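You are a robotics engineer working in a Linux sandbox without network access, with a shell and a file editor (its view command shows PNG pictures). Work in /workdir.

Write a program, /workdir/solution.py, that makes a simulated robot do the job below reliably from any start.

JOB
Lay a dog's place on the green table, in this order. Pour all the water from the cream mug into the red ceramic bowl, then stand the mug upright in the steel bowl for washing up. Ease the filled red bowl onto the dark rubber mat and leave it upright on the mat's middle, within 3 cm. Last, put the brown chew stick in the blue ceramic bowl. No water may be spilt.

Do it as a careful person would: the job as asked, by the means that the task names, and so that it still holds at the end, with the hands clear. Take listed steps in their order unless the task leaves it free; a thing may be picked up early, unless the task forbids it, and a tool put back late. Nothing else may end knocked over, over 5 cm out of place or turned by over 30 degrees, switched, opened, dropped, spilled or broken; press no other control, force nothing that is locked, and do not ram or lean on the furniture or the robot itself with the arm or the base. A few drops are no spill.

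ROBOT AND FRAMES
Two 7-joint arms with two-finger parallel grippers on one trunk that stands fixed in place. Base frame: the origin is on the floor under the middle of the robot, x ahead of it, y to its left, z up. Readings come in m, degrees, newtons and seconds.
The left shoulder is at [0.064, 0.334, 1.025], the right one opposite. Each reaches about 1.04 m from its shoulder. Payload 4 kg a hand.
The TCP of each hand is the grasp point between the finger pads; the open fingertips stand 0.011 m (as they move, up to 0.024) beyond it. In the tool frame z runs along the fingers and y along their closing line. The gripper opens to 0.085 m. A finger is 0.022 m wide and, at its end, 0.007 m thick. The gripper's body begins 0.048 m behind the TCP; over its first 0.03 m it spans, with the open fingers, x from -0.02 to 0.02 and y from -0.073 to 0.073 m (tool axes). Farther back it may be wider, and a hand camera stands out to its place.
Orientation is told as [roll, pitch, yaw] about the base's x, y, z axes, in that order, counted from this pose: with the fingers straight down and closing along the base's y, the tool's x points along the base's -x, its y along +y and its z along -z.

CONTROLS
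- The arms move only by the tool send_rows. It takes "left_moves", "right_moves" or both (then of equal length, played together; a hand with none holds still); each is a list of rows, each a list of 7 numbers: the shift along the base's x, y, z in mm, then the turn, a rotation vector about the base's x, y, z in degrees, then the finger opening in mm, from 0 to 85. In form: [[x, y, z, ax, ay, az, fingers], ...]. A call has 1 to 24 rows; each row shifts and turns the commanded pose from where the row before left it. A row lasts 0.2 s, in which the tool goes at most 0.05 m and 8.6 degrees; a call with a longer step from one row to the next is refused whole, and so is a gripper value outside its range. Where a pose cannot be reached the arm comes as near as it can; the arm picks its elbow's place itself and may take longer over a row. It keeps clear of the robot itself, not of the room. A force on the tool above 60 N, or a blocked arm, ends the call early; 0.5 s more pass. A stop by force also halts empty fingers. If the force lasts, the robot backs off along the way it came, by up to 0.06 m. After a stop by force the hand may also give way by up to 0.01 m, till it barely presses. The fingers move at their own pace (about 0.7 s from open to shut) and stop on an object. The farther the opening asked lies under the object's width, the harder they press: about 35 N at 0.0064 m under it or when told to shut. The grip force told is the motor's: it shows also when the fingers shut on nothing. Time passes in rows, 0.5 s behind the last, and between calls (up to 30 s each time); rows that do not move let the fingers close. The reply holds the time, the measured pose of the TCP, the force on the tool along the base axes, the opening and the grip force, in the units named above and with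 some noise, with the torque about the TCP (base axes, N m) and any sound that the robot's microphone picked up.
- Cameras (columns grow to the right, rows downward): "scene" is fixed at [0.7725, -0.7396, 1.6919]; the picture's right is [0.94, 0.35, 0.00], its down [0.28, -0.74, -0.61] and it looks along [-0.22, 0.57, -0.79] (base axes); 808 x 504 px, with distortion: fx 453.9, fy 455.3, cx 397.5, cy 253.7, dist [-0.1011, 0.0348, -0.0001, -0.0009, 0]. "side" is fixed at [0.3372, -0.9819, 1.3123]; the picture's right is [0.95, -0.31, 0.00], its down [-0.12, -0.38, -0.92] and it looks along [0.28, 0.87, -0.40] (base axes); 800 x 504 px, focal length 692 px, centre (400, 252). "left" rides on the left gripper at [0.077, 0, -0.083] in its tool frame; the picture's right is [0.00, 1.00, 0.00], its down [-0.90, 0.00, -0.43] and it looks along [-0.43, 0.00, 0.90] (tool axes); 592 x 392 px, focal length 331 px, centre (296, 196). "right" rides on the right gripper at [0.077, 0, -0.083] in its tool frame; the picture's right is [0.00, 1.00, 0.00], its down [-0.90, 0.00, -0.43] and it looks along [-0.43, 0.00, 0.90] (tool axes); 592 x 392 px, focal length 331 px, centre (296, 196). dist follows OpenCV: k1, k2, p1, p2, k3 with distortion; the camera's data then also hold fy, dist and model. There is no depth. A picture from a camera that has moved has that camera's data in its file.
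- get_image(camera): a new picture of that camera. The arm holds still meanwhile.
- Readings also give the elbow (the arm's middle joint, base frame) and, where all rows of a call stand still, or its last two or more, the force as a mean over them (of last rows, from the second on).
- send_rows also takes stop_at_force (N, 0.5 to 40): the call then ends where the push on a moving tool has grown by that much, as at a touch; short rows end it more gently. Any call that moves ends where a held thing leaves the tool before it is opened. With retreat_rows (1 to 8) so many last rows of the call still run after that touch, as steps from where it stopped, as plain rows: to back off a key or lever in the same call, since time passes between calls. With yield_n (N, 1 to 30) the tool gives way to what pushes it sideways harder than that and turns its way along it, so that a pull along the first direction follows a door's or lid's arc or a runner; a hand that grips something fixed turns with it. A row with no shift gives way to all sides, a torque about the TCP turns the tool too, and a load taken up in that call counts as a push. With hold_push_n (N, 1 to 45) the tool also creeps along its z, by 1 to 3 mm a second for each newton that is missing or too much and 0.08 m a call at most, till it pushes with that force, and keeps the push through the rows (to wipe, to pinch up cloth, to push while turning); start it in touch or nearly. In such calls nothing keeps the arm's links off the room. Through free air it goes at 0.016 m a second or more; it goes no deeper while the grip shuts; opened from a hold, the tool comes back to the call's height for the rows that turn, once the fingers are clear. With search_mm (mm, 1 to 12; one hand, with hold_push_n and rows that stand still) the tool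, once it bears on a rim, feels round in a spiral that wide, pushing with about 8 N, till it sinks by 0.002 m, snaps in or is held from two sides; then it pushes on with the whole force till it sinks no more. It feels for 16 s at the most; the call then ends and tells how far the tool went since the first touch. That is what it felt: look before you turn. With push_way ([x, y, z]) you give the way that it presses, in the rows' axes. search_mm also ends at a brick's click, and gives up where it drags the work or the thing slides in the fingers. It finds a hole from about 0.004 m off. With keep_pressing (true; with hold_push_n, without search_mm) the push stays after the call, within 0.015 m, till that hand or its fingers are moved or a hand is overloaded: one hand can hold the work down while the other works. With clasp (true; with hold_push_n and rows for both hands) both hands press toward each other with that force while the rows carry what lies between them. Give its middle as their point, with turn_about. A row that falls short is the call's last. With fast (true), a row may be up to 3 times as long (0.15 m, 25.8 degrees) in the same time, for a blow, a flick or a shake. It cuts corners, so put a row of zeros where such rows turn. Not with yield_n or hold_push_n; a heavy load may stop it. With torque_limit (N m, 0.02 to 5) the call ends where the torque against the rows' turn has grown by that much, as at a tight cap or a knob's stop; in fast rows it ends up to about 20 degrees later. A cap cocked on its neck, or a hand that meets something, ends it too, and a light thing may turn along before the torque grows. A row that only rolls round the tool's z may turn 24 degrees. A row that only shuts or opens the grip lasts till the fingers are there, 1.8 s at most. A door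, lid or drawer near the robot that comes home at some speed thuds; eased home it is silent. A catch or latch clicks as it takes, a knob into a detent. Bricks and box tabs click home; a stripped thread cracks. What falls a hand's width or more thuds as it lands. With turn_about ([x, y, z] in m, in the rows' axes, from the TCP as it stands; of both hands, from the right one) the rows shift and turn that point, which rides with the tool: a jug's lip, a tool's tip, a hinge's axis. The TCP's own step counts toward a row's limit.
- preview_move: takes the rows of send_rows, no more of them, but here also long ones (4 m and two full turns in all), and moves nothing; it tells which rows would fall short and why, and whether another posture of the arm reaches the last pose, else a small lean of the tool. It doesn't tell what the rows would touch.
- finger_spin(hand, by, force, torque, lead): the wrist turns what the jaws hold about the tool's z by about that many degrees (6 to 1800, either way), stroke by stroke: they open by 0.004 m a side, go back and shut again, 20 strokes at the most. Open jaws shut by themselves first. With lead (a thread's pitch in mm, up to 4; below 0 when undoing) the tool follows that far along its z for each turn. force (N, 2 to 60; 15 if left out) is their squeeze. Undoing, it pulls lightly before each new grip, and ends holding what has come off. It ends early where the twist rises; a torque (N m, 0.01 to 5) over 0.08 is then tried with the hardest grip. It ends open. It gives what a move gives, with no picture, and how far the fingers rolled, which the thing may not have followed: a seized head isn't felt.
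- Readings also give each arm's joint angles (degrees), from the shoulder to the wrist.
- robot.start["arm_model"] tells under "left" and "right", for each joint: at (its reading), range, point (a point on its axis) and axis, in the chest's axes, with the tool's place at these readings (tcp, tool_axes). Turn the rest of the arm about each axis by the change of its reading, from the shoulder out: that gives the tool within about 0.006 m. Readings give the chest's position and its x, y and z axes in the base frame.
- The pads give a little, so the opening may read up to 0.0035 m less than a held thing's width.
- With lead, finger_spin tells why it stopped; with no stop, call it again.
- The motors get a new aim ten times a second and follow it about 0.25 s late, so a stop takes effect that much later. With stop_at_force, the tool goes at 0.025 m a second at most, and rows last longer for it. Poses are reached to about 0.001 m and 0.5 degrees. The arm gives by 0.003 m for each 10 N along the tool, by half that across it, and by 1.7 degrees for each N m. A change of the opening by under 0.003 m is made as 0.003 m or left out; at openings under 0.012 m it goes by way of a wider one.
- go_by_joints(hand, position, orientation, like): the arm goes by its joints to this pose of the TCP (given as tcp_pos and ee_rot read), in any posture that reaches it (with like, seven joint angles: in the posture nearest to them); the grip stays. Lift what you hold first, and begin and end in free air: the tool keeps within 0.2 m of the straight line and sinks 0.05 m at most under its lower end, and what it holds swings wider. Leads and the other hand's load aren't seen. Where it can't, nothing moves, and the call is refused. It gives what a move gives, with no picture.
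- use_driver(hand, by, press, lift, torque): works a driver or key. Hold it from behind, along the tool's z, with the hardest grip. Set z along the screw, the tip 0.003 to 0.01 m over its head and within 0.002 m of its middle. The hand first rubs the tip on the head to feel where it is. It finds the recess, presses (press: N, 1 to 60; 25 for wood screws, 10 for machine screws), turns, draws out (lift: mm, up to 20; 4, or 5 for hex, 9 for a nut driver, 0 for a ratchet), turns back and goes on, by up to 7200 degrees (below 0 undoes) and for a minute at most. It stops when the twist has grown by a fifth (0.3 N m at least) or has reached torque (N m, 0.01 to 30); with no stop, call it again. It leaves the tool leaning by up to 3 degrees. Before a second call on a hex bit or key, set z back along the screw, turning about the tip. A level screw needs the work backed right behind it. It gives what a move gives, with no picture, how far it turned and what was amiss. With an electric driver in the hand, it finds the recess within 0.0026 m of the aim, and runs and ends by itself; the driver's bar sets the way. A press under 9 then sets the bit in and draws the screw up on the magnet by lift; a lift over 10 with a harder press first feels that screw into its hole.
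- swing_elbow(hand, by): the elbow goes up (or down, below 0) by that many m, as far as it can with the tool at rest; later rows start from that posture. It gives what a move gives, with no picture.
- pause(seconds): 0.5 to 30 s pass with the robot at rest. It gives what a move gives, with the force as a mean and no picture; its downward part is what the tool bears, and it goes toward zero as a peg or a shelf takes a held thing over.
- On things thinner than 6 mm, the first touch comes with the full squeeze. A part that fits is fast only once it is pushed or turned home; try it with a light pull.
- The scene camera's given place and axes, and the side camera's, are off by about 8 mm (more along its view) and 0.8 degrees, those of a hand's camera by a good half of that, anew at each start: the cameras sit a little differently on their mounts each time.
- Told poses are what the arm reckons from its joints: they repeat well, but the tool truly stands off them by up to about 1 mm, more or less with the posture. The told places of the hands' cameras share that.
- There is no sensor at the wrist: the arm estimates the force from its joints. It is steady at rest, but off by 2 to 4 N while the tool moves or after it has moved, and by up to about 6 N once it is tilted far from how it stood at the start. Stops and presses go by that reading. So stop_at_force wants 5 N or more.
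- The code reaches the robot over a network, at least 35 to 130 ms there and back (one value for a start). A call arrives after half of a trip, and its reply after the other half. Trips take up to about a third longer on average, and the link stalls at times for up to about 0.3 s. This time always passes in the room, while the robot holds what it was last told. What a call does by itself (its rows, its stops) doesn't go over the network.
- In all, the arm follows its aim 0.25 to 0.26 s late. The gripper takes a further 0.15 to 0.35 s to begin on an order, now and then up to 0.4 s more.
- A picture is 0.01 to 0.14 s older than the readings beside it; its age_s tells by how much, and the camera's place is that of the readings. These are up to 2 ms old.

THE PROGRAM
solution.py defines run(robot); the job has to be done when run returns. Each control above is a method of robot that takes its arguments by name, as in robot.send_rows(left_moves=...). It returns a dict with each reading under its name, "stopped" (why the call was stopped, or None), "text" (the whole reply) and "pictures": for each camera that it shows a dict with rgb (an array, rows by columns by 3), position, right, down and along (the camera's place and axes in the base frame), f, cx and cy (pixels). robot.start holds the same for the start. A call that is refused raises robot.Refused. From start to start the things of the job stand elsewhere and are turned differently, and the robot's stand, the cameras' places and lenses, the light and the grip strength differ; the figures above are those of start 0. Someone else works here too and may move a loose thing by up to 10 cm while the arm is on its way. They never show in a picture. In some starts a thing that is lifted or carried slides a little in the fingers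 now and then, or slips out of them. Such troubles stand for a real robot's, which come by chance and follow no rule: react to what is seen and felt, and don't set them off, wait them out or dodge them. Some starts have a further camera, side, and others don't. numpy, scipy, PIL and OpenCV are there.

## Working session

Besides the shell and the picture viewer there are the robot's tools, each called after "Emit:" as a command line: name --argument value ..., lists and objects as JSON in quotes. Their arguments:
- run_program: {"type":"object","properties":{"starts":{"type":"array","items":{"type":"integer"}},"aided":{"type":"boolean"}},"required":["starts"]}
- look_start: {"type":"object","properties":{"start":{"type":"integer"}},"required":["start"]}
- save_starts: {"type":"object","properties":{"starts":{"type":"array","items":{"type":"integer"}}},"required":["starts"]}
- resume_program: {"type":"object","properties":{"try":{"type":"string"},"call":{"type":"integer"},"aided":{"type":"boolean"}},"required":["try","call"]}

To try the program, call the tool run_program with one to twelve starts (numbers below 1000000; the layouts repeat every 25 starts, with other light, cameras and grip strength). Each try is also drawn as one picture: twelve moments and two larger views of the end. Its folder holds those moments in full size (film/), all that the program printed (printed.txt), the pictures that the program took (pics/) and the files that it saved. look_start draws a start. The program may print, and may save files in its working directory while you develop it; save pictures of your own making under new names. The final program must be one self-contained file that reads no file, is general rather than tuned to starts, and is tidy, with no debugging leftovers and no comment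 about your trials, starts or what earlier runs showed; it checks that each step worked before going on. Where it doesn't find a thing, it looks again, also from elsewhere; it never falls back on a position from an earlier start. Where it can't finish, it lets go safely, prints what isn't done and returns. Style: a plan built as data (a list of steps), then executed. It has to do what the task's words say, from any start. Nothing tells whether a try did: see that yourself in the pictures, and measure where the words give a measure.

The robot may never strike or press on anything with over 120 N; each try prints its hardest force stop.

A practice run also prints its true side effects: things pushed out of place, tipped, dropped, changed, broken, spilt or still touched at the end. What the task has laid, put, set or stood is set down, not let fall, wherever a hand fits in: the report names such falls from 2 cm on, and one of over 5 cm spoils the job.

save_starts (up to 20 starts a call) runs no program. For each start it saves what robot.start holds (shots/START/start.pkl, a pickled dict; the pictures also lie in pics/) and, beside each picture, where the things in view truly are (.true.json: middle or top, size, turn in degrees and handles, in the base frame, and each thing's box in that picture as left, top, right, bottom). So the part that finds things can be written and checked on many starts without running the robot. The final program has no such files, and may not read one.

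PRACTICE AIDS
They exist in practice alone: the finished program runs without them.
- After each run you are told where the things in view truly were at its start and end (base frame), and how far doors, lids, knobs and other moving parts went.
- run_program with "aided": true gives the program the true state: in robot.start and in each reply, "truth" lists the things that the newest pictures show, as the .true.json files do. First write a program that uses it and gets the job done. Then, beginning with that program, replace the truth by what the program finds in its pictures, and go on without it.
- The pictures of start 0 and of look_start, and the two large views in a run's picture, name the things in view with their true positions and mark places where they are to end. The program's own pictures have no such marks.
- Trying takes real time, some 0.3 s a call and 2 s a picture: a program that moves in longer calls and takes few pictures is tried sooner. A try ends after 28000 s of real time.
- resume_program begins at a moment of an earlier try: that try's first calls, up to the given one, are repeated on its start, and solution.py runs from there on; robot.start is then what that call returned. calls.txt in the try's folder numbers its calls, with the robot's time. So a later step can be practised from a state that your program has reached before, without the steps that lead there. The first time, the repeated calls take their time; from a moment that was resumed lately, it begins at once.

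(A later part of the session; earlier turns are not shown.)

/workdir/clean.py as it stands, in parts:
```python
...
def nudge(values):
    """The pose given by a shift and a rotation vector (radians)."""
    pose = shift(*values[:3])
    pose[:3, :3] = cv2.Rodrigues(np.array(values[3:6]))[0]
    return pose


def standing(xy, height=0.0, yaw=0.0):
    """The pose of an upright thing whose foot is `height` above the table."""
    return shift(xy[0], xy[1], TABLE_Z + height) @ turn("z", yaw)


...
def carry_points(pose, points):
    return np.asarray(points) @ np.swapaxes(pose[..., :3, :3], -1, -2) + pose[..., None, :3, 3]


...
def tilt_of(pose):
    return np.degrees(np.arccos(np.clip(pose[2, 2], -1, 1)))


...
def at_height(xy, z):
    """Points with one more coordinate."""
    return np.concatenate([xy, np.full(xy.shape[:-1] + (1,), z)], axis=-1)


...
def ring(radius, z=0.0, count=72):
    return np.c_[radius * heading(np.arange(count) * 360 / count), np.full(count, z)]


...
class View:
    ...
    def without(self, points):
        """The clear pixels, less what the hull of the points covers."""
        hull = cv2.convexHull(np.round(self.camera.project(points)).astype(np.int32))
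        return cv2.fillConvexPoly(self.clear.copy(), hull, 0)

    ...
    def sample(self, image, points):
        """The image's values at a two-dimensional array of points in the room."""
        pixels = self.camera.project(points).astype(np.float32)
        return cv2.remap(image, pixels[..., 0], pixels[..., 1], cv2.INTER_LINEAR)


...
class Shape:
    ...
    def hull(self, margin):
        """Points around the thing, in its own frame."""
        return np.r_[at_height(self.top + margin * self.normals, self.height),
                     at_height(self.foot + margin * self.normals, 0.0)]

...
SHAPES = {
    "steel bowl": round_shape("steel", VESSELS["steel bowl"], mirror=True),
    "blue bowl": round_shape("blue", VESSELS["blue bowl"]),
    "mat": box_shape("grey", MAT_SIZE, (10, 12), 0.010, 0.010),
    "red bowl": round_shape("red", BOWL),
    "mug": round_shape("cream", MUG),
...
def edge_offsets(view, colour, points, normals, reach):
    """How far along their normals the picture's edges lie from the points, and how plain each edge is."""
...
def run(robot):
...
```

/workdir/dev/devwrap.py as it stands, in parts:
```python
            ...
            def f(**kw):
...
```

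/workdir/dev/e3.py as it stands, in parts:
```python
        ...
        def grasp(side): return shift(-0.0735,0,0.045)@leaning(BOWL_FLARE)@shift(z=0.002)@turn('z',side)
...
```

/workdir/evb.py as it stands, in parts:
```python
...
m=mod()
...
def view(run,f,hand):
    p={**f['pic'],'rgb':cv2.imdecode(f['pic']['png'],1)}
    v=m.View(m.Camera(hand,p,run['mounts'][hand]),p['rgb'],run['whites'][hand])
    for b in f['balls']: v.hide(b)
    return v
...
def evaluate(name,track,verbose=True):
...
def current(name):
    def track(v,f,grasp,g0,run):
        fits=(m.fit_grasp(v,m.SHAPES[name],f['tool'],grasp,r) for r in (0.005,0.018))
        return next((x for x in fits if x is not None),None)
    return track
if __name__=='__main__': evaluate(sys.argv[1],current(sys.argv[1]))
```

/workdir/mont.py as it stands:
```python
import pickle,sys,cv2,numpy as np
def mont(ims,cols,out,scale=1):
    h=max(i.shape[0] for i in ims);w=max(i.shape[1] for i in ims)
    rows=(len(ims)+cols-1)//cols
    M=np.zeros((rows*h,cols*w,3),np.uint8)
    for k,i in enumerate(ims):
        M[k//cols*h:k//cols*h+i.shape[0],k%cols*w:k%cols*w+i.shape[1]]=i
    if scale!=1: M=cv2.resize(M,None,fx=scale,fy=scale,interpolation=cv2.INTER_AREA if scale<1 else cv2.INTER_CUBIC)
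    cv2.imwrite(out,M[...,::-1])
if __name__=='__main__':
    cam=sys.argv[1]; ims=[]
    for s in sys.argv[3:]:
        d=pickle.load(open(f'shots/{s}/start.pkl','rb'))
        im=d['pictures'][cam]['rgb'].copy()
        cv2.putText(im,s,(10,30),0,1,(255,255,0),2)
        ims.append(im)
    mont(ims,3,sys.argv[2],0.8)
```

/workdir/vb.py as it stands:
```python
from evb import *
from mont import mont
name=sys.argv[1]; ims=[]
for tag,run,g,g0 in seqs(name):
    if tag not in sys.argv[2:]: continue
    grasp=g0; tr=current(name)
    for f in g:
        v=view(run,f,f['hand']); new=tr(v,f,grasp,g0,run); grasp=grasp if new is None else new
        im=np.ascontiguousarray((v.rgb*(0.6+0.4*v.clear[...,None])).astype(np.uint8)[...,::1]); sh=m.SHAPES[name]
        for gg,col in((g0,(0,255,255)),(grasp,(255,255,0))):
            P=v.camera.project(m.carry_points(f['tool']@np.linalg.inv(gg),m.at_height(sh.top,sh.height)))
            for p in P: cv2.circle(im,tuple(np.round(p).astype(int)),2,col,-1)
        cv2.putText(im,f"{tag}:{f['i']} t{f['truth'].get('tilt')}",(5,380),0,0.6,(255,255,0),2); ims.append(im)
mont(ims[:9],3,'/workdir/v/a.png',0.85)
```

View /workdir/v/a.png

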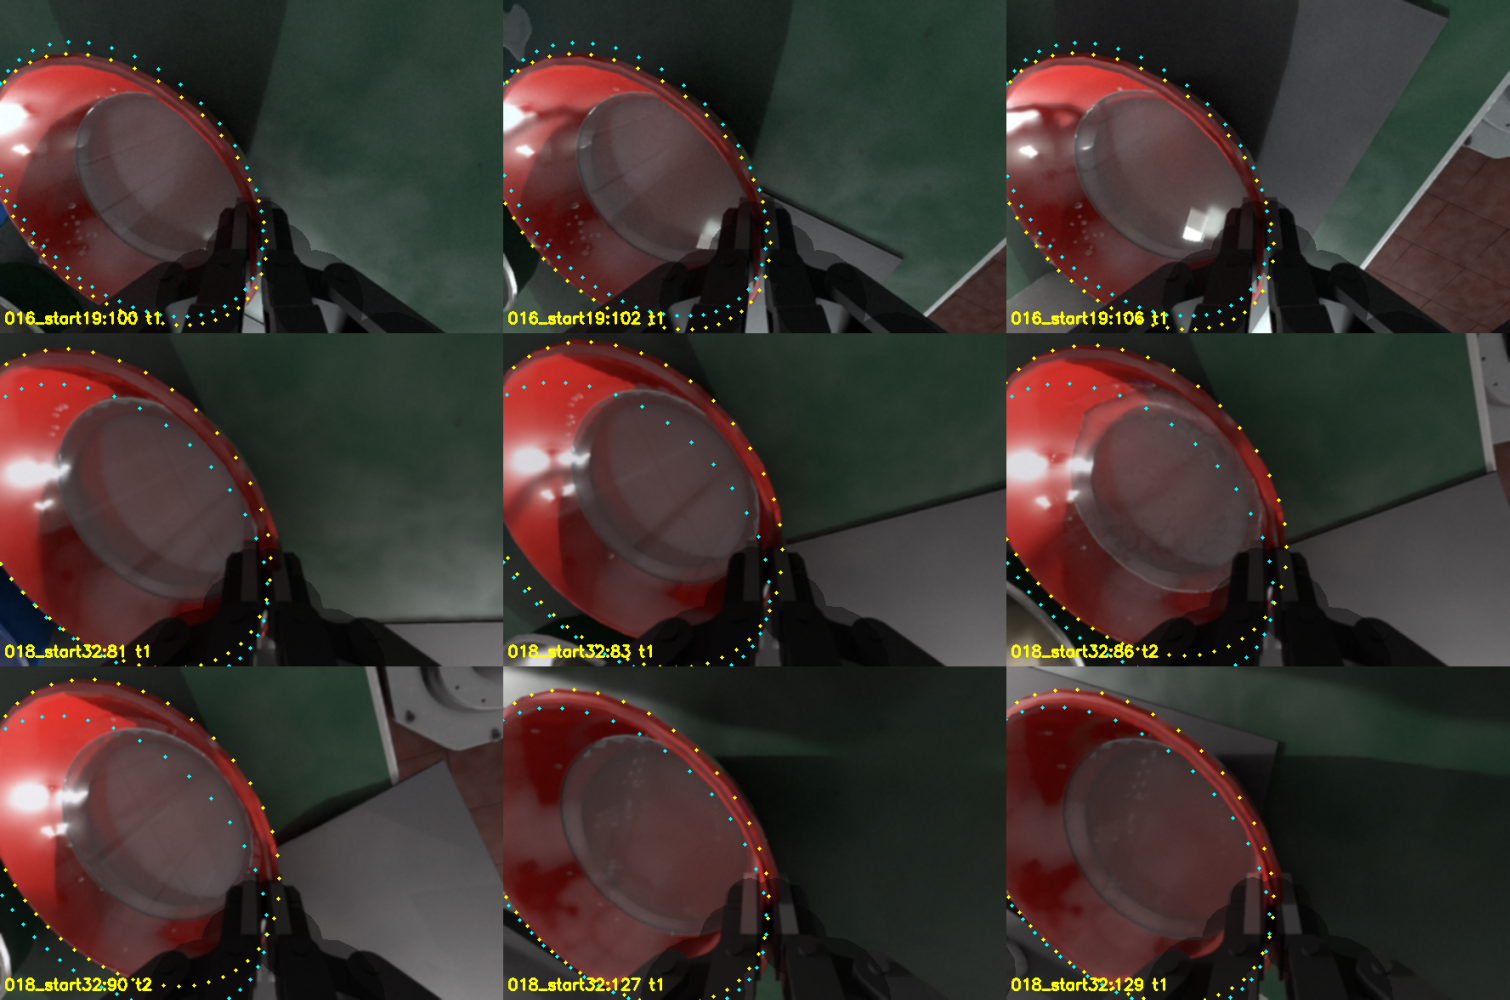

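```bash
cd /workdir && sed -i 's/^        fits=(m.fit_grasp(v,m.SHAPES\[name\]/        if name=="mug": v.clear=v.without(m.carry_points(m.standing(run["places"]["steel bowl"]),m.SHAPES["steel bowl"].hull(0.004)))\n&/' evb.py && python3 evb.py mug | cut -c1-330
```

```text
013_start5 -0/1 xy2 t0/0 | -0/1 xy3 t0/0 | -0/2 xy3 t0/0 | -1/0 xy2 t30/30 | -0/-0 xy2 t45/45 | -0/-1 xy2 t60/60 | -0/-0 xy1 t72/72 | -1/-1 xy2 t83/85 | -2/-2 xy1 t97/99 | !-2/-2 xy1 t112/113 | -0/0 xy2 t56/58 | -0/1 xy2 t1/1 | -0/1 xy2 t1/1 | -1/1 xy2 t1/1 | !-1/2 xy3 t1/2 | !-1/2 xy4 t1/2
013_start6 -1/-0 xy2 t1/0 | -2/0 xy2 t1/0 | -2/0 xy3 t3/0 | -4/0 xy2 t33/30 | -4/-0 xy2 t47/45 | -3/1 xy3 t61/59 | -3/1 xy3 t73/71 | -4/1 xy3 t87/83 | -4/1 xy4 t100/97 | -5/-0 xy6 t114/111 | -3/1 xy2 t58/56 | -3/1 xy4 t4/2 | -3/1 xy4 t4/2 | !-3/1 xy4 t3/2 | -3/0 xy4 t3/3
014_start0 -1/0 xy1 t1/0 | -1/-0 xy2 t2/0 | -1/0 xy1 t2/0 | 0/0 xy2 t28/30 | 1/0 xy2 t44/45 | 2/0 xy3 t57/60 | 2/0 xy3 t69/72 | 3/1 xy2 t81/84 | 3/0 xy2 t95/98 | 2/0 xy2 t109/112 | 2/0 xy4 t52/56 | -2/-0 xy3 t5/1 | -2/-0 xy3 t5/1 | !-2/0 xy2 t5/0 | -2/-1 xy3 t5/0
014_start3 2/-0 xy1 t0/0 | 2/0 xy2 t1/0 | 2/-0 xy1 t0/0 | 3/1 xy1 t29/30 | 3/2 xy1 t45/45 | 3/2 xy2 t59/60 | 3/2 xy3 t71/72 | 2/2 xy4 t83/84 | 1/2 xy4 t97/98 | -1/2 xy1 t110/112 | 3/2 xy1 t54/56 | 1/0 xy2 t3/1 | 1/0 xy2 t3/1 | !1/-0 xy3 t3/1 | 1/-0 xy2 t3/1
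014_start5 1/1 xy3 t0/0 | 1/0 xy3 t0/0 | 0/0 xy3 t1/1 | -0/0 xy3 t30/30 | -0/-0 xy2 t45/45 | -1/0 xy2 t60/60 | -1/-1 xy3 t72/72 | -1/0 xy3 t84/84 | -1/0 xy2 t97/98 | -3/-0 xy3 t111/111 | 1/2 xy3 t56/54 | 1/1 xy4 t2/3 | 1/1 xy4 t2/3 | !1/1 xy4 t1/2 | 1/1 xy4 t1/2
014_start7 -1/0 xy1 t0/0 | -1/1 xy0 t1/0 | -0/1 xy1 t1/0 | 1/2 xy1 t31/30 | 0/2 xy1 t46/45 | 1/2 xy1 t61/60 | 1/1 xy1 t73/72 | -1/3 xy2 t85/84 | -2/2 xy3 t98/98 | -2/1 xy4 t112/113 | 1/2 xy0 t57/56 | -1/1 xy1 t1/0 | -1/1 xy0 t1/0 | !-1/0 xy1 t1/0 | -1/0 xy0 t0/0
015_start1 -2/-0 xy0 t0/0 | -1/1 xy1 t0/0 | -1/0 xy1 t0/1 | -1/1 xy1 t30/30 | -1/1 xy1 t46/45 | -0/1 xy1 t61/60 | -0/1 xy1 t72/72 | -2/1 xy2 t84/84 | -4/1 xy4 t98/98 | -3/1 xy2 t112/112 | -0/1 xy1 t57/57 | -2/-0 xy1 t1/1 | -1/-0 xy0 t1/1 | -2/-0 xy1 t0/1 | !-2/1 xy1 t0/1 | -2/0 xy1 t0/1
015_start10 -3/0 xy4 t0/0 | -4/1 xy3 t0/0 | -4/1 xy3 t1/0 | -4/1 xy3 t30/30 | -4/1 xy3 t46/45 | -3/1 xy3 t60/60 | -2/1 xy3 t72/72 | -2/1 xy1 t84/84 | -4/1 xy4 t97/98 | !-5/0 xy2 t111/113 | -0/4 xy3 t56/55 | -3/2 xy7 t0/6 | -3/2 xy8 t2/6 | !-3/3 xy7 t2/6 | -4/2 xy8 t2/6
015_start11 -0/0 xy1 t4/0 | -1/0 xy1 t2/3 | -0/0 xy1 t2/4 | -1/0 xy1 t31/27 | -2/0 xy1 t47/43 | -2/-0 xy1 t62/58 | -2/0 xy1 t74/70 | -2/-0 xy1 t85/82 | -2/-0 xy0 t100/96 | -2/0 xy1 t113/109 | -2/0 xy1 t58/54 | -1/1 xy0 t1/4 | -1/1 xy1 t1/4 | -1/0 xy1 t2/4 | !-1/0 xy1 t2/3 | -1/-0 xy1 t2/3
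015_start2 -1/0 xy3 t0/0 | -1/0 xy2 t0/0 | -0/0 xy3 t0/0 | -1/1 xy3 t30/30 | -0/1 xy3 t44/45 | 1/1 xy2 t60/60 | -1/2 xy3 t71/72 | -0/2 xy4 t82/84 | -1/2 xy2 t96/98 | !-1/1 xy1 t110/112 | -1/1 xy1 t54/56 | -1/0 xy2 t2/0 | -1/0 xy2 t2/0 | -1/0 xy2 t2/0 | !-1/-0 xy2 t2/0 | !-1/-0 xy2 t2/0
015_start8 -0/1 xy0 t0/0 | -1/1 xy1 t1/0 | -0/2 xy2 t2/1 | 0/1 xy3 t28/30 | -0/2 xy2 t43/45 | -1/1 xy2 t58/60 | 0/1 xy3 t70/72 | -1/1 xy3 t81/84 | -2/1 xy4 t94/98 | !-2/0 xy4 t109/112 | -0/2 xy2 t53/57 | -1/2 xy3 t4/1 | -1/2 xy3 t5/1 | -1/1 xy3 t5/2 | !-1/4 xy4 t6/3 | !-1/3 xy4 t5/3
015_start9 -2/0 xy4 t1/0
015_start9 -2/1 xy3 t0/0 | -2/1 xy4 t2/0 | -3/0 xy5 t6/0 | -4/0 xy5 t34/30 | -4/-0 xy6 t49/45 | -4/-0 xy6 t63/60 | -3/-1 xy5 t75/72 | -3/-0 xy6 t87/84 | -3/-1 xy8 t102/97 | -3/-0 xy9 t116/111 | -4/0 xy6 t60/56 | -3/1 xy6 t5/2 | -4/1 xy7 t6/2 | -3/1 xy7 t7/3 | !-3/2 xy8 t7/3 | -3/2 xy8 t7/3
016_start12 -2/1 xy4 t3/0 | -2/1 xy4 t0/4 | -3/-0 xy5 t1/4 | 0/2 xy4 t31/27 | 0/3 xy4 t47/43 | 1/3 xy4 t61/57 | 2/3 xy4 t74/70 | 3/2 xy4 t84/81 | 2/2 xy4 t100/96 | 2/1 xy2 t114/110 | 1/3 xy3 t59/55 | -2/-0 xy4 t2/3 | -2/-0 xy4 t2/3 | -2/0 xy4 t1/3 | !-2/-0 xy4 t1/3 | -2/-0 xy5 t0/3
016_start13 -4/1 xy4 t1/0 | -4/1 xy4 t0/0 | -4/1 xy4 t0/0 | -1/1 xy5 t31/30 | -1/1 xy6 t46/45 | 1/2 xy5 t59/59 | 2/1 xy6 t71/72 | 3/1 xy5 t83/83 | 4/0 xy4 t97/97 | 3/0 xy4 t111/111 | 2/2 xy5 t55/55 | -4/1 xy4 t3/1 | -4/1 xy3 t3/1 | -3/0 xy4 t2/2 | !-3/1 xy4 t2/2 | -4/1 xy4 t1/1
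016_start14 -1/0 xy2 t0/0 | -1/-0 xy2 t1/0 | -2/0 xy2 t1/0 | -2/-0 xy2 t30/30 | -1/-1 xy1 t44/45 | -1/-0 xy1 t59/60 | -1/0 xy1 t71/72 | -1/-0 xy1 t83/84 | -1/0 xy1 t97/98 | -2/-1 xy0 t111/112 | -1/-0 xy0 t55/56 | -1/-0 xy1 t1/0 | -1/-0 xy1 t1/0 | !-1/-0 xy1 t2/0 | -1/0 xy2 t2/0
016_start15 -3/-0 xy3 t2/0 | -3/-1 xy4 t3/1
016_start15 -1/-0 xy1 t4/0 | -1/0 xy3 t3/4 | -1/0 xy2 t2/4 | -1/1 xy1 t31/27 | -2/0 xy2 t47/42 | -1/-0 xy2 t60/57 | -0/0 xy2 t72/69 | 0/0 xy2 t85/81 | 0/1 xy2 t100/95 | -1/0 xy2 t115/109 | -1/1 xy0 t58/52 | -2/-1 xy2 t3/6 | -2/-1 xy2 t3/6 | -2/-0 xy1 t3/6 | !-2/-1 xy1 t3/6 | -3/-1 xy2 t3/6
016_start16 -1/1 xy2 t1/0 | -2/1 xy2 t1/0 | -2/0 xy2 t1/0 | -0/2 xy1 t31/30 | -0/2 xy2 t46/45 | -0/2 xy2 t61/60 | 0/4 xy1 t73/72 | -0/3 xy1 t85/84 | 0/4 xy2 t98/98 | 0/4 xy1 t112/112 | 1/3 xy2 t56/56 | -2/0 xy1 t3/1 | -1/0 xy1 t3/1 | !-1/0 xy2 t3/0 | -1/0 xy1 t3/0
016_start17 -1/-0 xy2 t0/0 | -1/0 xy2 t1/0 | -1/1 xy3 t2/0 | 1/2 xy3 t33/30 | 0/1 xy4 t50/45 | 1/2 xy4 t61/58 | 0/2 xy4 t76/70 | -1/2 xy4 t87/81 | -2/2 xy4 t102/96 | !-2/2 xy5 t116/110 | 1/2 xy5 t60/54 | 1/-0 xy4 t4/4 | 0/-0 xy3 t4/4 | -0/0 xy4 t3/4 | !-0/-0 xy4 t3/4 | 0/0 xy4 t3/4
016_start18 -2/0 xy2 t2/0 | -2/1 xy2 t1/0 | -2/1 xy2 t1/0 | 3/6 xy3 t29/28 | 2/5 xy3 t44/43 | 4/7 xy3 t58/56 | 4/6 xy3 t70/69 | 1/5 xy3 t83/81 | !-0/4 xy4 t97/95 | -4/2 xy7 t112/109 | 4/7 xy3 t55/54 | 4/8 xy1 t1/2 | 5/8 xy1 t2/2 | 5/8 xy2 t2/1 | !5/8 xy2 t1/1 | 6/8 xy3 t1/1
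016_start19 -1/1 xy2 t1/0 | -2/1 xy2 t1/1 | -1/1 xy3 t3/2 | -3/-1 xy2 t30/31 | -4/-2 xy2 t44/46 | -4/-2 xy2 t58/61 | -4/-3 xy1 t69/73 | -4/-3 xy1 t81/85 | !-4/-3 xy1 t95/100 | !-3/-4 xy1 t109/113 | -4/-3 xy3 t53/58 | -1/2 xy2 t2/1 | -1/2 xy3 t3/1 | -1/1 xy2 t3/1 | !-1/2 xy2 t3/2 | -1/1 xy2 t3/2
017_start25 -0/0 xy1 t1/0 | -0/1 xy0 t2/0 | -1/1 xy1 t2/0 | 0/1 xy1 t27/28 | 4/4 xy1 t53/53 | 2/3 xy2 t111/111 | 4/4 xy2 t55/55 | -0/1 xy2 t3/2 | -0/1 xy2 t3/2 | !-0/1 xy2 t2/2 | 1/1 xy1 t3/2
017_start26 -1/0 xy1 t0/0 | -1/0 xy1 t0/0 | -2/1 xy1 t1/0 | -1/1 xy1 t27/28 | -1/1 xy1 t53/54 | !1/1 xy2 t111/112 | -1/1 xy1 t55/56 | -2/0 xy1 t3/0 | -2/0 xy1 t3/0 | -2/0 xy3 t3/0 | !-2/1 xy2 t3/0 | -2/1 xy2 t4/0
017_start27 -6/0 xy1 t1/0 | -6/-1 xy1 t0/1 | -6/-0 xy1 t1/1 | -6/-1 xy3 t28/28 | -4/-0 xy4 t54/54 | -0/-1 xy4 t112/112 | -3/-1 xy4 t56/57 | -5/1 xy1 t1/1 | -5/1 xy1 t1/1 | -6/0 xy1 t2/1 | !-6/0 xy1 t1/1 | !-6/-1 xy2 t1/1
017_start30 0/0 xy1 t1/0 | 0/1 xy1 t2/0 | 0/0 xy1 t2/0 | 0/-0 xy1 t27/28 | -1/-2 xy1 t53/54 | -2/-1 xy4 t110/112 | 1/-1 xy1 t54/56 | -0/0 xy2 t4/0 | -0/-1 xy3 t4/0 | !-0/-1 xy2 t4/0 | 1/0 xy3 t4/0
017_start37 -2/0 xy2 t2/0 | -3/-1 xy3 t4/0 | -3/0 xy3 t5/0 | -4/-0 xy2 t32/28 | -3/0 xy2 t55/51 | -1/1 xy1 t112/109 | -3/1 xy3 t58/53 | -3/0 xy4 t1/4 | -3/0 xy4 t0/4 | -3/0 xy3 t0/4 | !-3/-1 xy3 t0/4 | -2/-0 xy3 t1/4
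017_start38 -0/-0 xy2 t1/0 | -0/-1 xy2 t1/0 | -0/-0 xy2 t1/0 | -2/-0 xy2 t30/28 | -1/3 xy3 t54/49 | !-2/2 xy3 t111/106 | -1/3 xy2 t55/51 | -0/1 xy4 t1/10 | -0/1 xy4 t1/10 | !-0/2 xy4 t1/11 | -0/1 xy4 t1/10
017_start42 -3/1 xy3 t1/0 | -2/-0 xy3 t1/0 | -3/-0 xy3 t0/0 | -1/2 xy3 t28/28 | 1/3 xy3 t55/52 | 1/4 xy2 t112/109 | 1/4 xy4 t57/54 | -2/-0 xy4 t1/3 | -2/-0 xy4 t1/3 | -1/-0 xy4 t2/3 | !-1/-1 xy4 t2/2 | -2/-1 xy4 t2/3
017_start43 1/-1 xy1 t1/0 | 1/0 xy1 t1/0 | 0/-1 xy0 t2/0 | -1/-1 xy1 t31/28 | -1/-0 xy1 t57/54 | -3/0 xy2 t116/112 | -1/0 xy1 t60/56 | -0/-0 xy1 t4/0 | -0/-0 xy1 t4/0 | 0/-0 xy1 t4/0 | !0/-0 xy1 t4/0 | -0/-0 xy1 t4/0
017_start44 1/1 xy1 t0/0 | 1/1 xy2 t0/0 | 1/1 xy2 t1/0 | 0/0 xy3 t29/28 | -1/-0 xy2 t55/54 | -6/-0 xy2 t115/111 | -1/-0 xy4 t59/55 | 3/0 xy4 t5/1 | 3/0 xy5 t5/1 | 2/-0 xy4 t5/1 | !2/0 xy4 t5/1 | 3/-0 xy5 t6/1
018_start28 -2/-0 xy1 t1/0 | -2/0 xy1 t2/0 | -2/-0 xy1 t1/0 | -1/1 xy1 t28/28 | 0/2 xy1 t54/54 | 1/1 xy0 t56/56 | -1/0 xy1 t1/0 | -1/0 xy1 t2/0 | !-1/-1 xy1 t2/0 | -2/-0 xy1 t2/0
018_start29 -4/0 xy2 t0/0 | -3/1 xy2 t1/0 | -4/0 xy2 t1/0 | -4/-1 xy1 t28/28 | -3/-1 xy1 t54/51 | -1/3 xy4 t56/50 | -4/-3 xy7 t0/9 | -3/-3 xy7 t0/9 | -3/-3 xy6 t1/9 | !-3/1 xy4 t1/4 | -1/1 xy5 t0/4
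018_start31 12/15 xy2 t0/0 | 13/15 xy2 t0/1
018_start31 -2/0 xy1 t0/0 | -1/0 xy2 t0/0 | -0/2 xy2 t0/1 | -0/3 xy1 t28/28 | 1/3 xy1 t54/54 | 1/2 xy1 t56/56 | -0/2 xy1 t0/1 | -0/2 xy1 t1/1 | 1/3 xy1 t1/1 | !1/3 xy1 t1/1 | 1/3 xy1 t1/1
018_start32 1/1 xy0 t0/0 | 0/0 xy1 t1/0 | 0/0 xy0 t1/0 | 1/1 xy0 t28/28 | 1/1 xy1 t53/54 | 1/2 xy1 t55/55 | 2/1 xy1 t0/2 | 2/1 xy2 t2/2 | !2/1 xy2 t2/2 | 3/1 xy2 t2/1
018_start33 -2/0 xy2 t1/0 | -2/0 xy2 t2/0 | -1/-0 xy3 t5/0 | -2/1 xy3 t30/25 | -4/-0 xy3 t57/51 | -4/2 xy3 t59/51 | -2/-0 xy5 t3/6 | -2/-0 xy6 t4/6 | !-2/-1 xy5 t4/6 | -2/-1 xy5 t4/6
018_start34 -3/0 xy3 t0/0 | -4/0 xy3 t4/0 | -5/1 xy5 t3/4 | -3/0 xy4 t28/26 | -3/-0 xy5 t55/52 | -3/0 xy5 t57/54 | -4/1 xy4 t2/4 | -4/1 xy4 t2/4 | -4/1 xy5 t4/4 | !-4/2 xy5 t4/4 | -4/1 xy5 t3/4
018_start35 -1/-1 xy3 t0/0 | -1/-1 xy3 t0/0 | -1/-1 xy2 t0/0 | -2/-1 xy3 t28/28 | -2/-0 xy3 t55/54 | -2/-0 xy3 t57/56 | -1/-1 xy3 t0/0 | -1/-1 xy2 t1/0 | !-1/-1 xy2 t1/0 | -1/-2 xy2 t1/0
018_start36 1/1 xy1 t0/0 | 1/1 xy1 t0/0 | 0/1 xy2 t1/0 | 1/1 xy1 t28/28 | 1/2 xy1 t54/54 | 1/2 xy3 t56/54 | -0/-1 xy2 t2/4 | -1/-1 xy2 t2/4 | 0/-1 xy1 t3/4 | !0/-1 xy1 t2/4 | -0/-0 xy1 t3/4
018_start38 2/1 xy2 t0/0 | 2/1 xy2 t0/0 | 1/1 xy2 t3/0 | -1/0 xy3 t32/28 | -2/-1 xy3 t56/54 | -2/-1 xy4 t57/56 | 2/0 xy2 t3/0 | 1/0 xy3 t4/0 | !1/1 xy2 t4/0 | 1/1 xy2 t4/0
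018_start4 -1/1 xy3 t1/0 | 0/0 xy2 t3/0 | 1/0 xy2 t4/0 | 2/2 xy1 t30/28 | 3/3 xy1 t55/54 | 3/2 xy1 t56/56 | 1/0 xy1 t5/0 | 1/0 xy1 t6/0 | 1/1 xy3 t3/1 | !1/1 xy3 t2/3 | 1/1 xy3 t2/3
rms [2.27 1.83 2.49 2.6 ] max [8.5 5.7 6.6 9.8] mean [-0.86  0.57  1.68  0.65] ok 0.9
```

```bash
cd /workdir && sed -i 's/for p in P: cv2.circle(im,tuple(np.round(p).astype(int)),2,col,-1)/P=np.r_[P,v.camera.project(m.carry_points(f["tool"]@np.linalg.inv(gg),m.ring(0.034,0.006,24)))] if name=="mug" else P\n            for p in P: cv2.circle(im,tuple(np.round(p).astype(int)),2,col,-1)/' vb.py && sed -i 's/mont(ims\[:9\],3,.*/mont(ims[:20],4,"\/workdir\/v\/a.png",0.66)/' vb.py && python3 vb.py mug 017_start38 018_start29
```

```text
(no output)
```

View /workdir/v/a.png

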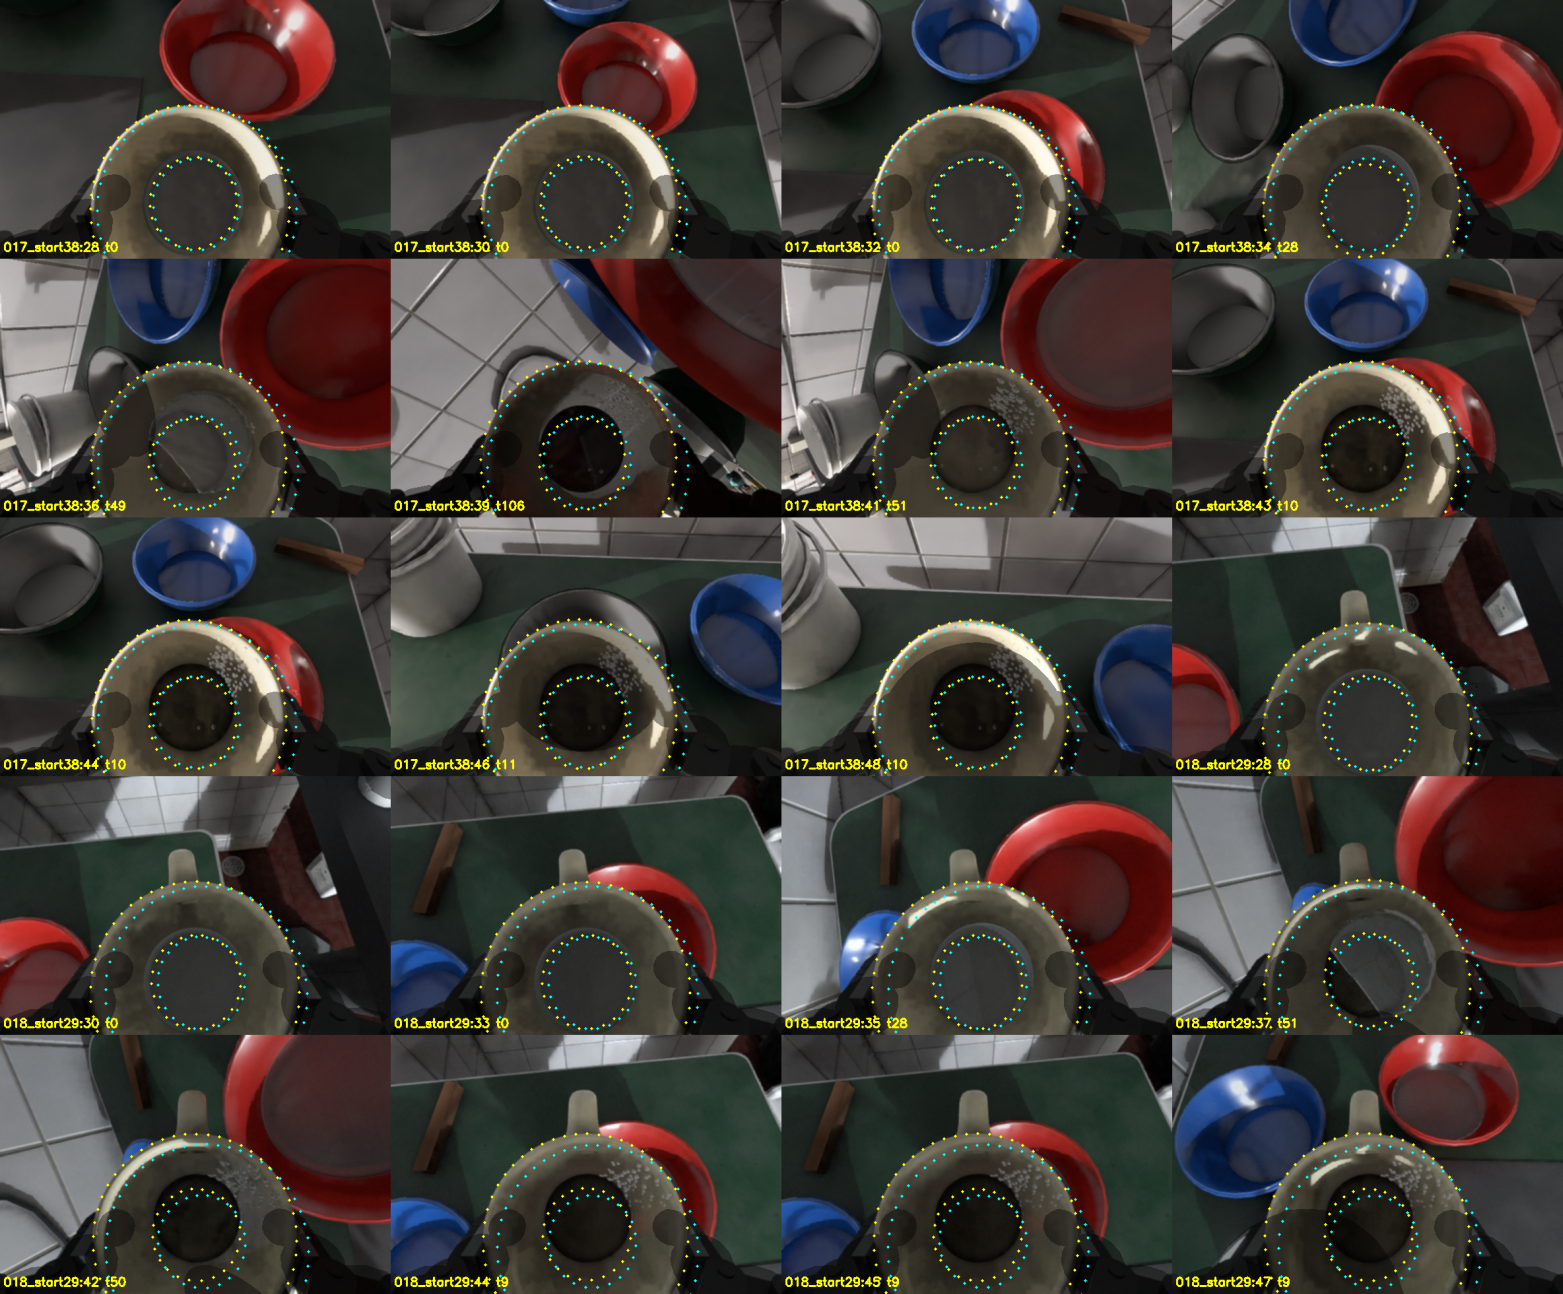

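```bash
cd /workdir && cat > evm.py <<'E'
from evb import *
from scipy.optimize import least_squares
def fit2(view, edges, tool, grasp, first_reach, pivot=0.10):
    eye=view.camera.eye
    doubt=np.array([0.006,0.0015,0.006,0.03,pivot,0.03]+[e[3] for e in edges])
    owner=np.concatenate([np.full(len(e[1]),i) for i,e in enumerate(edges)])
    top=np.concatenate([e[1] for e in edges]); normals=np.concatenate([e[2] for e in edges])
    to_thing,slide=np.linalg.inv(grasp),np.zeros(len(doubt))
    def outline(values): return m.carry_points(tool@m.nudge(values)@to_thing, top+values[6+owner,None]*normals)
    for reach in np.geomspace(first_reach,0.002,3):
        axes=(tool@m.nudge(slide)@to_thing)[:3,:3]
        points,outward=outline(slide),normals@axes.T
        offsets,plain=np.concatenate([m.edge_offsets(view,e[0],points[owner==i],outward[owner==i],reach*e[4]) for i,e in enumerate(edges)],axis=1)
        planes=np.cross(points+offsets[:,None]*outward-eye,np.cross(axes[:,2],outward)); planes/=np.linalg.norm(planes,axis=1,keepdims=True)
        def gaps(values): return ((outline(values)-eye)*planes).sum(axis=1)
        def misses(values):
            scaled=gaps(values)/(reach/4)
            return np.r_[plain*scaled/np.sqrt(1+scaled**2)*reach/0.002,values/doubt]
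        slide=least_squares(misses,slide,x_scale=doubt,max_nfev=30).x
    fitting=(plain>0.5)&(np.abs(gaps(slide))<0.001)
    visible=view.sample(view.clear,points[None])[0]>0.99
    return grasp@np.linalg.inv(m.nudge(slide)) if fitting.sum()>max(9,0.55*visible.sum()) else None
sh=m.SHAPES['mug']
RIM=('cream',m.at_height(sh.top,sh.height),m.at_height(sh.normals,0.0),0.0007,1)
def variant(k,piv,play=0.004,r=0.034):
    FLOOR=('light',m.ring(r,0.006,24),-m.ring(1.0,0,24),play,k)
    def track(v,f,grasp,g0,run):
        v.colours['light']=np.log(v.rgb[...,1]+4)
        steel=v.without(m.carry_points(m.standing(run["places"]["steel bowl"]),m.SHAPES["steel bowl"].hull(0.004)))
        pose=f['tool']@np.linalg.inv(grasp)
        inner=1-v.without(m.carry_points(pose,m.ring(0.036,0.094)))
        v.clear=np.maximum(steel,inner*v.clear)
        up=m.tilt_of(pose)<20
        fits=(fit2(v,[RIM,FLOOR] if up else [RIM],f['tool'],grasp,r,0.10 if up else piv) for r in (0.005,0.018))
        return next((x for x in fits if x is not None),None)
    return track
if __name__=='__main__':
    evaluate('mug',variant(3,0.02),True)
E
python3 evm.py | cut -c1-330 | grep "^01[78]\|rms\|start10\|start15\|start9"
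```

```text
015_start10 !0/0 xy1 t0/0 | !0/1 xy1 t0/0 | !0/1 xy1 t1/0 | -4/1 xy3 t30/30 | -4/1 xy3 t45/45 | -3/1 xy2 t60/60 | -1/1 xy2 t72/72 | -3/1 xy2 t84/84 | !-3/1 xy2 t99/98 | -5/0 xy5 t113/113 | -2/4 xy4 t57/55 | -1/2 xy3 t7/6 | -1/2 xy3 t7/6 | -1/3 xy3 t6/6 | -1/2 xy4 t7/6
015_start9 !0/0 xy1 t0/0
015_start9 !0/1 xy0 t0/0 | !0/1 xy0 t0/0 | !0/0 xy1 t0/0 | -1/0 xy3 t30/30 | -2/-0 xy4 t45/45 | -1/-0 xy4 t60/60 | -2/-1 xy4 t72/72 | -1/-0 xy5 t84/84 | -2/-1 xy6 t98/97 | -2/-0 xy6 t112/111 | -2/0 xy5 t56/56 | -1/1 xy3 t3/2 | -1/1 xy3 t3/2 | -1/1 xy3 t3/3 | 0/2 xy3 t2/3 | -1/2 xy3 t4/3
016_start15 !0/-0 xy1 t0/0 | !0/-1 xy1 t0/1
016_start15 !0/-0 xy0 t0/0 | !0/0 xy1 t4/4 | !0/0 xy0 t4/4 | -1/1 xy3 t27/27 | -1/0 xy3 t42/42 | 0/-0 xy3 t57/57 | 1/0 xy3 t70/69 | 1/0 xy3 t82/81 | 2/1 xy3 t96/95 | 1/0 xy2 t111/109 | -0/1 xy1 t55/52 | -3/-1 xy2 t6/6 | -3/-1 xy2 t6/6 | -3/-0 xy1 t6/6 | -3/-1 xy1 t6/6 | -4/-1 xy0 t7/6
017_start25 !0/0 xy2 t0/0 | !0/1 xy2 t0/0 | !0/1 xy2 t0/0 | 1/1 xy1 t28/28 | 4/4 xy2 t55/53 | 2/3 xy2 t113/111 | 4/4 xy3 t57/55 | 0/1 xy2 t2/2 | -0/1 xy2 t2/2 | 1/1 xy2 t2/2 | 1/1 xy2 t2/2
017_start26 !0/0 xy1 t0/0 | !0/0 xy2 t0/0 | !0/1 xy1 t0/0 | -1/1 xy1 t28/28 | -1/1 xy1 t54/54 | !0/1 xy1 t112/112 | -1/1 xy0 t56/56 | -2/0 xy1 t1/0 | -2/0 xy0 t0/0 | -1/0 xy1 t0/0 | -1/1 xy1 t0/0 | -1/1 xy0 t0/0
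017_start27 !0/0 xy1 t0/0 | !0/-1 xy1 t0/1 | !0/-0 xy1 t1/1 | -5/-1 xy2 t28/28 | -3/-0 xy3 t54/54 | -1/-1 xy5 t112/112 | -3/-1 xy4 t57/57 | -5/1 xy1 t1/1 | -5/1 xy1 t1/1 | -6/0 xy1 t1/1 | -5/0 xy0 t1/1 | -5/-1 xy0 t1/1
017_start30 0/0 xy1 t1/0 | !0/1 xy1 t1/0 | !0/0 xy1 t1/0 | 0/-0 xy0 t27/28 | -1/-2 xy1 t53/54 | -2/-1 xy3 t111/112 | -0/-1 xy1 t56/56 | -1/0 xy1 t0/0 | -1/-1 xy1 t0/0 | -1/-1 xy1 t0/0 | -0/0 xy1 t0/0
017_start37 -2/0 xy2 t3/0 | !-2/-1 xy2 t3/0 | !-2/0 xy2 t3/0 | -3/-0 xy2 t31/28 | -3/0 xy2 t54/51 | -1/1 xy1 t113/109 | -2/1 xy2 t57/53 | -1/0 xy1 t4/4 | -1/0 xy1 t4/4 | -1/0 xy1 t4/4 | -2/-1 xy1 t3/4 | -2/-0 xy2 t5/4
017_start38 !0/-0 xy1 t1/0 | !0/-1 xy1 t0/0 | !0/-0 xy1 t0/0 | -1/-0 xy2 t27/28 | -0/3 xy3 t52/49 | -4/2 xy9 t109/106 | 0/3 xy3 t54/51 | 2/1 xy2 t10/10 | 2/1 xy2 t10/10 | 2/2 xy3 t10/11 | 2/1 xy3 t10/10
017_start42 !0/1 xy2 t0/0 | !0/-0 xy3 t0/0 | !0/-0 xy3 t0/0 | -1/2 xy3 t28/28 | 1/3 xy3 t55/52 | 1/4 xy1 t112/109 | 1/4 xy4 t56/54 | -3/-0 xy4 t3/3 | -3/-0 xy3 t3/3 | -3/-0 xy3 t3/3 | -3/-1 xy3 t3/2 | -3/-1 xy3 t3/3
017_start43 !0/-1 xy1 t0/0 | !0/0 xy1 t0/0 | !0/-1 xy1 t0/0 | 1/-1 xy0 t28/28 | 0/-0 xy1 t55/54 | -2/0 xy2 t113/112 | 0/0 xy2 t58/56 | 1/-0 xy2 t0/0 | 1/-0 xy2 t0/0 | 1/-0 xy1 t0/0 | 0/-0 xy1 t0/0 | 1/-0 xy1 t1/0
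017_start44 !0/1 xy3 t0/0 | !0/1 xy2 t0/0 | !0/1 xy2 t0/0 | -0/0 xy2 t28/28 | -1/-0 xy1 t54/54 | -4/-0 xy1 t112/111 | -1/-0 xy2 t57/55 | 1/0 xy1 t1/1 | 1/0 xy1 t1/1 | 0/-0 xy1 t2/1 | 1/0 xy1 t1/1 | 1/-0 xy2 t1/1
018_start28 !0/-0 xy1 t0/0 | !0/0 xy1 t0/0 | !0/-0 xy2 t0/0 | -1/1 xy1 t27/28 | 0/2 xy1 t54/54 | 1/1 xy0 t56/56 | -2/0 xy1 t0/0 | -1/0 xy1 t0/0 | -3/-1 xy1 t1/0 | -2/-0 xy1 t0/0
018_start29 !0/0 xy3 t1/0 | !0/1 xy3 t1/0 | !0/0 xy2 t1/0 | -4/-1 xy1 t28/28 | -3/-1 xy1 t54/51 | -2/3 xy5 t56/50 | -7/-3 xy4 t9/9 | -7/-3 xy4 t9/9 | -6/-3 xy4 t9/9 | -3/1 xy4 t4/4 | -2/1 xy4 t3/4
018_start31 !0/15 xy1 t0/0 | !0/15 xy2 t1/1
018_start31 !0/0 xy1 t0/0 | !0/0 xy1 t0/0 | !0/2 xy2 t0/1 | -0/3 xy1 t28/28 | 1/3 xy1 t54/54 | 0/2 xy1 t56/56 | -0/2 xy1 t1/1 | -0/2 xy1 t1/1 | 1/3 xy1 t1/1 | 1/3 xy1 t1/1 | 1/3 xy1 t2/1
018_start32 !0/1 xy1 t0/0 | !0/0 xy1 t0/0 | !0/0 xy1 t0/0 | 1/1 xy1 t28/28 | 0/1 xy1 t54/54 | 1/2 xy2 t56/55 | 1/1 xy1 t1/2 | 1/1 xy1 t1/2 | 1/1 xy0 t1/2 | 2/1 xy1 t1/1
018_start33 !0/0 xy0 t0/0 | !0/0 xy1 t0/0 | !0/-0 xy1 t0/0 | -2/1 xy1 t25/25 | -3/-0 xy1 t51/51 | -3/2 xy1 t54/51 | -3/-0 xy1 t6/6 | -3/-0 xy2 t6/6 | -3/-1 xy2 t6/6 | -4/-1 xy2 t6/6
018_start34 !0/0 xy1 t0/0 | !0/0 xy1 t0/0 | !0/1 xy1 t4/4 | -1/0 xy3 t26/26 | -1/-0 xy4 t52/52 | -1/0 xy4 t54/54 | -2/1 xy2 t4/4 | -2/1 xy2 t4/4 | -2/1 xy2 t4/4 | -1/2 xy1 t4/4 | -2/1 xy2 t5/4
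018_start35 !0/-1 xy1 t0/0 | !0/-1 xy0 t0/0 | !0/-1 xy1 t0/0 | -2/-1 xy3 t28/28 | -2/-0 xy2 t54/54 | -2/-0 xy3 t56/56 | -1/-1 xy3 t1/0 | -1/-1 xy2 t1/0 | -2/-1 xy3 t1/0 | -2/-2 xy2 t1/0
018_start36 !0/1 xy2 t0/0 | !0/1 xy2 t0/0 | !0/1 xy3 t0/0 | 1/1 xy1 t28/28 | 1/2 xy2 t54/54 | 1/2 xy4 t56/54 | -1/-1 xy1 t5/4 | -1/-1 xy1 t5/4 | -0/-1 xy0 t4/4 | -0/-1 xy1 t4/4 | -1/-0 xy0 t4/4
018_start38 !0/1 xy2 t0/0 | !0/1 xy2 t0/0 | !0/1 xy2 t0/0 | 1/0 xy2 t28/28 | 0/-1 xy4 t54/54 | -1/-1 xy5 t56/56 | 3/0 xy2 t1/0 | 3/0 xy2 t1/0 | 3/1 xy2 t0/0 | 3/1 xy2 t0/0
018_start4 !0/1 xy2 t0/0 | !0/0 xy2 t0/0 | !0/0 xy2 t0/0 | 1/2 xy4 t28/28 | 3/3 xy4 t54/54 | 3/2 xy3 t56/56 | 0/0 xy4 t1/0 | -0/0 xy3 t0/0 | 0/1 xy4 t1/1 | -0/1 xy4 t3/3 | -0/1 xy4 t3/3
rms [1.69 1.71 2.25 0.91] max [ 7.6  7.6 15.   6.2] mean [-0.39  0.58  1.34  0.29] ok 0.76
```

```bash
cd /workdir && cat > evm2.py <<'E'
from evm import *
def variant(k,piv,mask,play=0.002,r=0.034):
    FLOOR=('light',m.ring(r,0.006,24),-m.ring(1.0,0,24),play,k)
    st={}
    def track(v,f,grasp,g0,run):
        v.colours['light']=np.log(v.rgb[...,1]+4)
        if grasp is g0 and st.get('g') is not g0: st.update(g=g0,tipped=False)
        pose=f['tool']@np.linalg.inv(grasp)
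        st['tipped']|=m.tilt_of(pose)>40
        empty=st['tipped'] and m.tilt_of(pose)<20
        if mask:
            steel=v.without(m.carry_points(m.standing(run["places"]["steel bowl"]),m.SHAPES["steel bowl"].hull(0.004)))
            inner=1-v.without(m.carry_points(pose,m.ring(0.036,0.094)))
            v.clear=np.maximum(steel,inner*v.clear)
        fits=(fit2(v,[RIM,FLOOR] if empty else [RIM],f['tool'],grasp,r,0.10 if empty else piv) for r in (0.005,0.018))
        return next((x for x in fits if x is not None),None)
    return track
if __name__=='__main__':
  for a in [(3,0.02,True),(3,0.02,False),(1,0.02,False),(3,0.03,False,0.0007),(3,0.01,False,0.0007),(1,0.02,False,0.0007,0.035)]:
    print(a,end=' '); evaluate('mug',variant(*a),False)
E
python3 evm2.py
```

```text
(3, 0.02, True) rms [1.76 1.73 2.25 0.97] max [7.7 6.2 7.1 6.1] mean [-0.42  0.59  1.5   0.31] ok 0.98
(3, 0.02, False) rms [1.79 1.73 2.25 0.97] max [7.9 6.2 6.1 6.1] mean [-0.43  0.59  1.5   0.31] ok 0.99
(1, 0.02, False) rms [1.79 1.73 2.25 0.97] max [7.9 6.2 6.1 6.1] mean [-0.43  0.59  1.5   0.31] ok 0.99
(3, 0.03, False, 0.0007) rms [1.79 1.75 2.25 1.12] max [7.9 7.9 6.1 6. ] mean [-0.43  0.59  1.52  0.36] ok 0.99
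(3, 0.01, False, 0.0007) rms [1.81 1.8  2.24 0.9 ] max [7.7 8.5 6.  6. ] mean [-0.4   0.62  1.47  0.27] ok 1.0
(1, 0.02, False, 0.0007, 0.035) rms [1.78 1.73 2.11 0.97] max [7.9 6.2 6.1 6.1] mean [-0.4   0.58  1.16  0.3 ] ok 0.99
```

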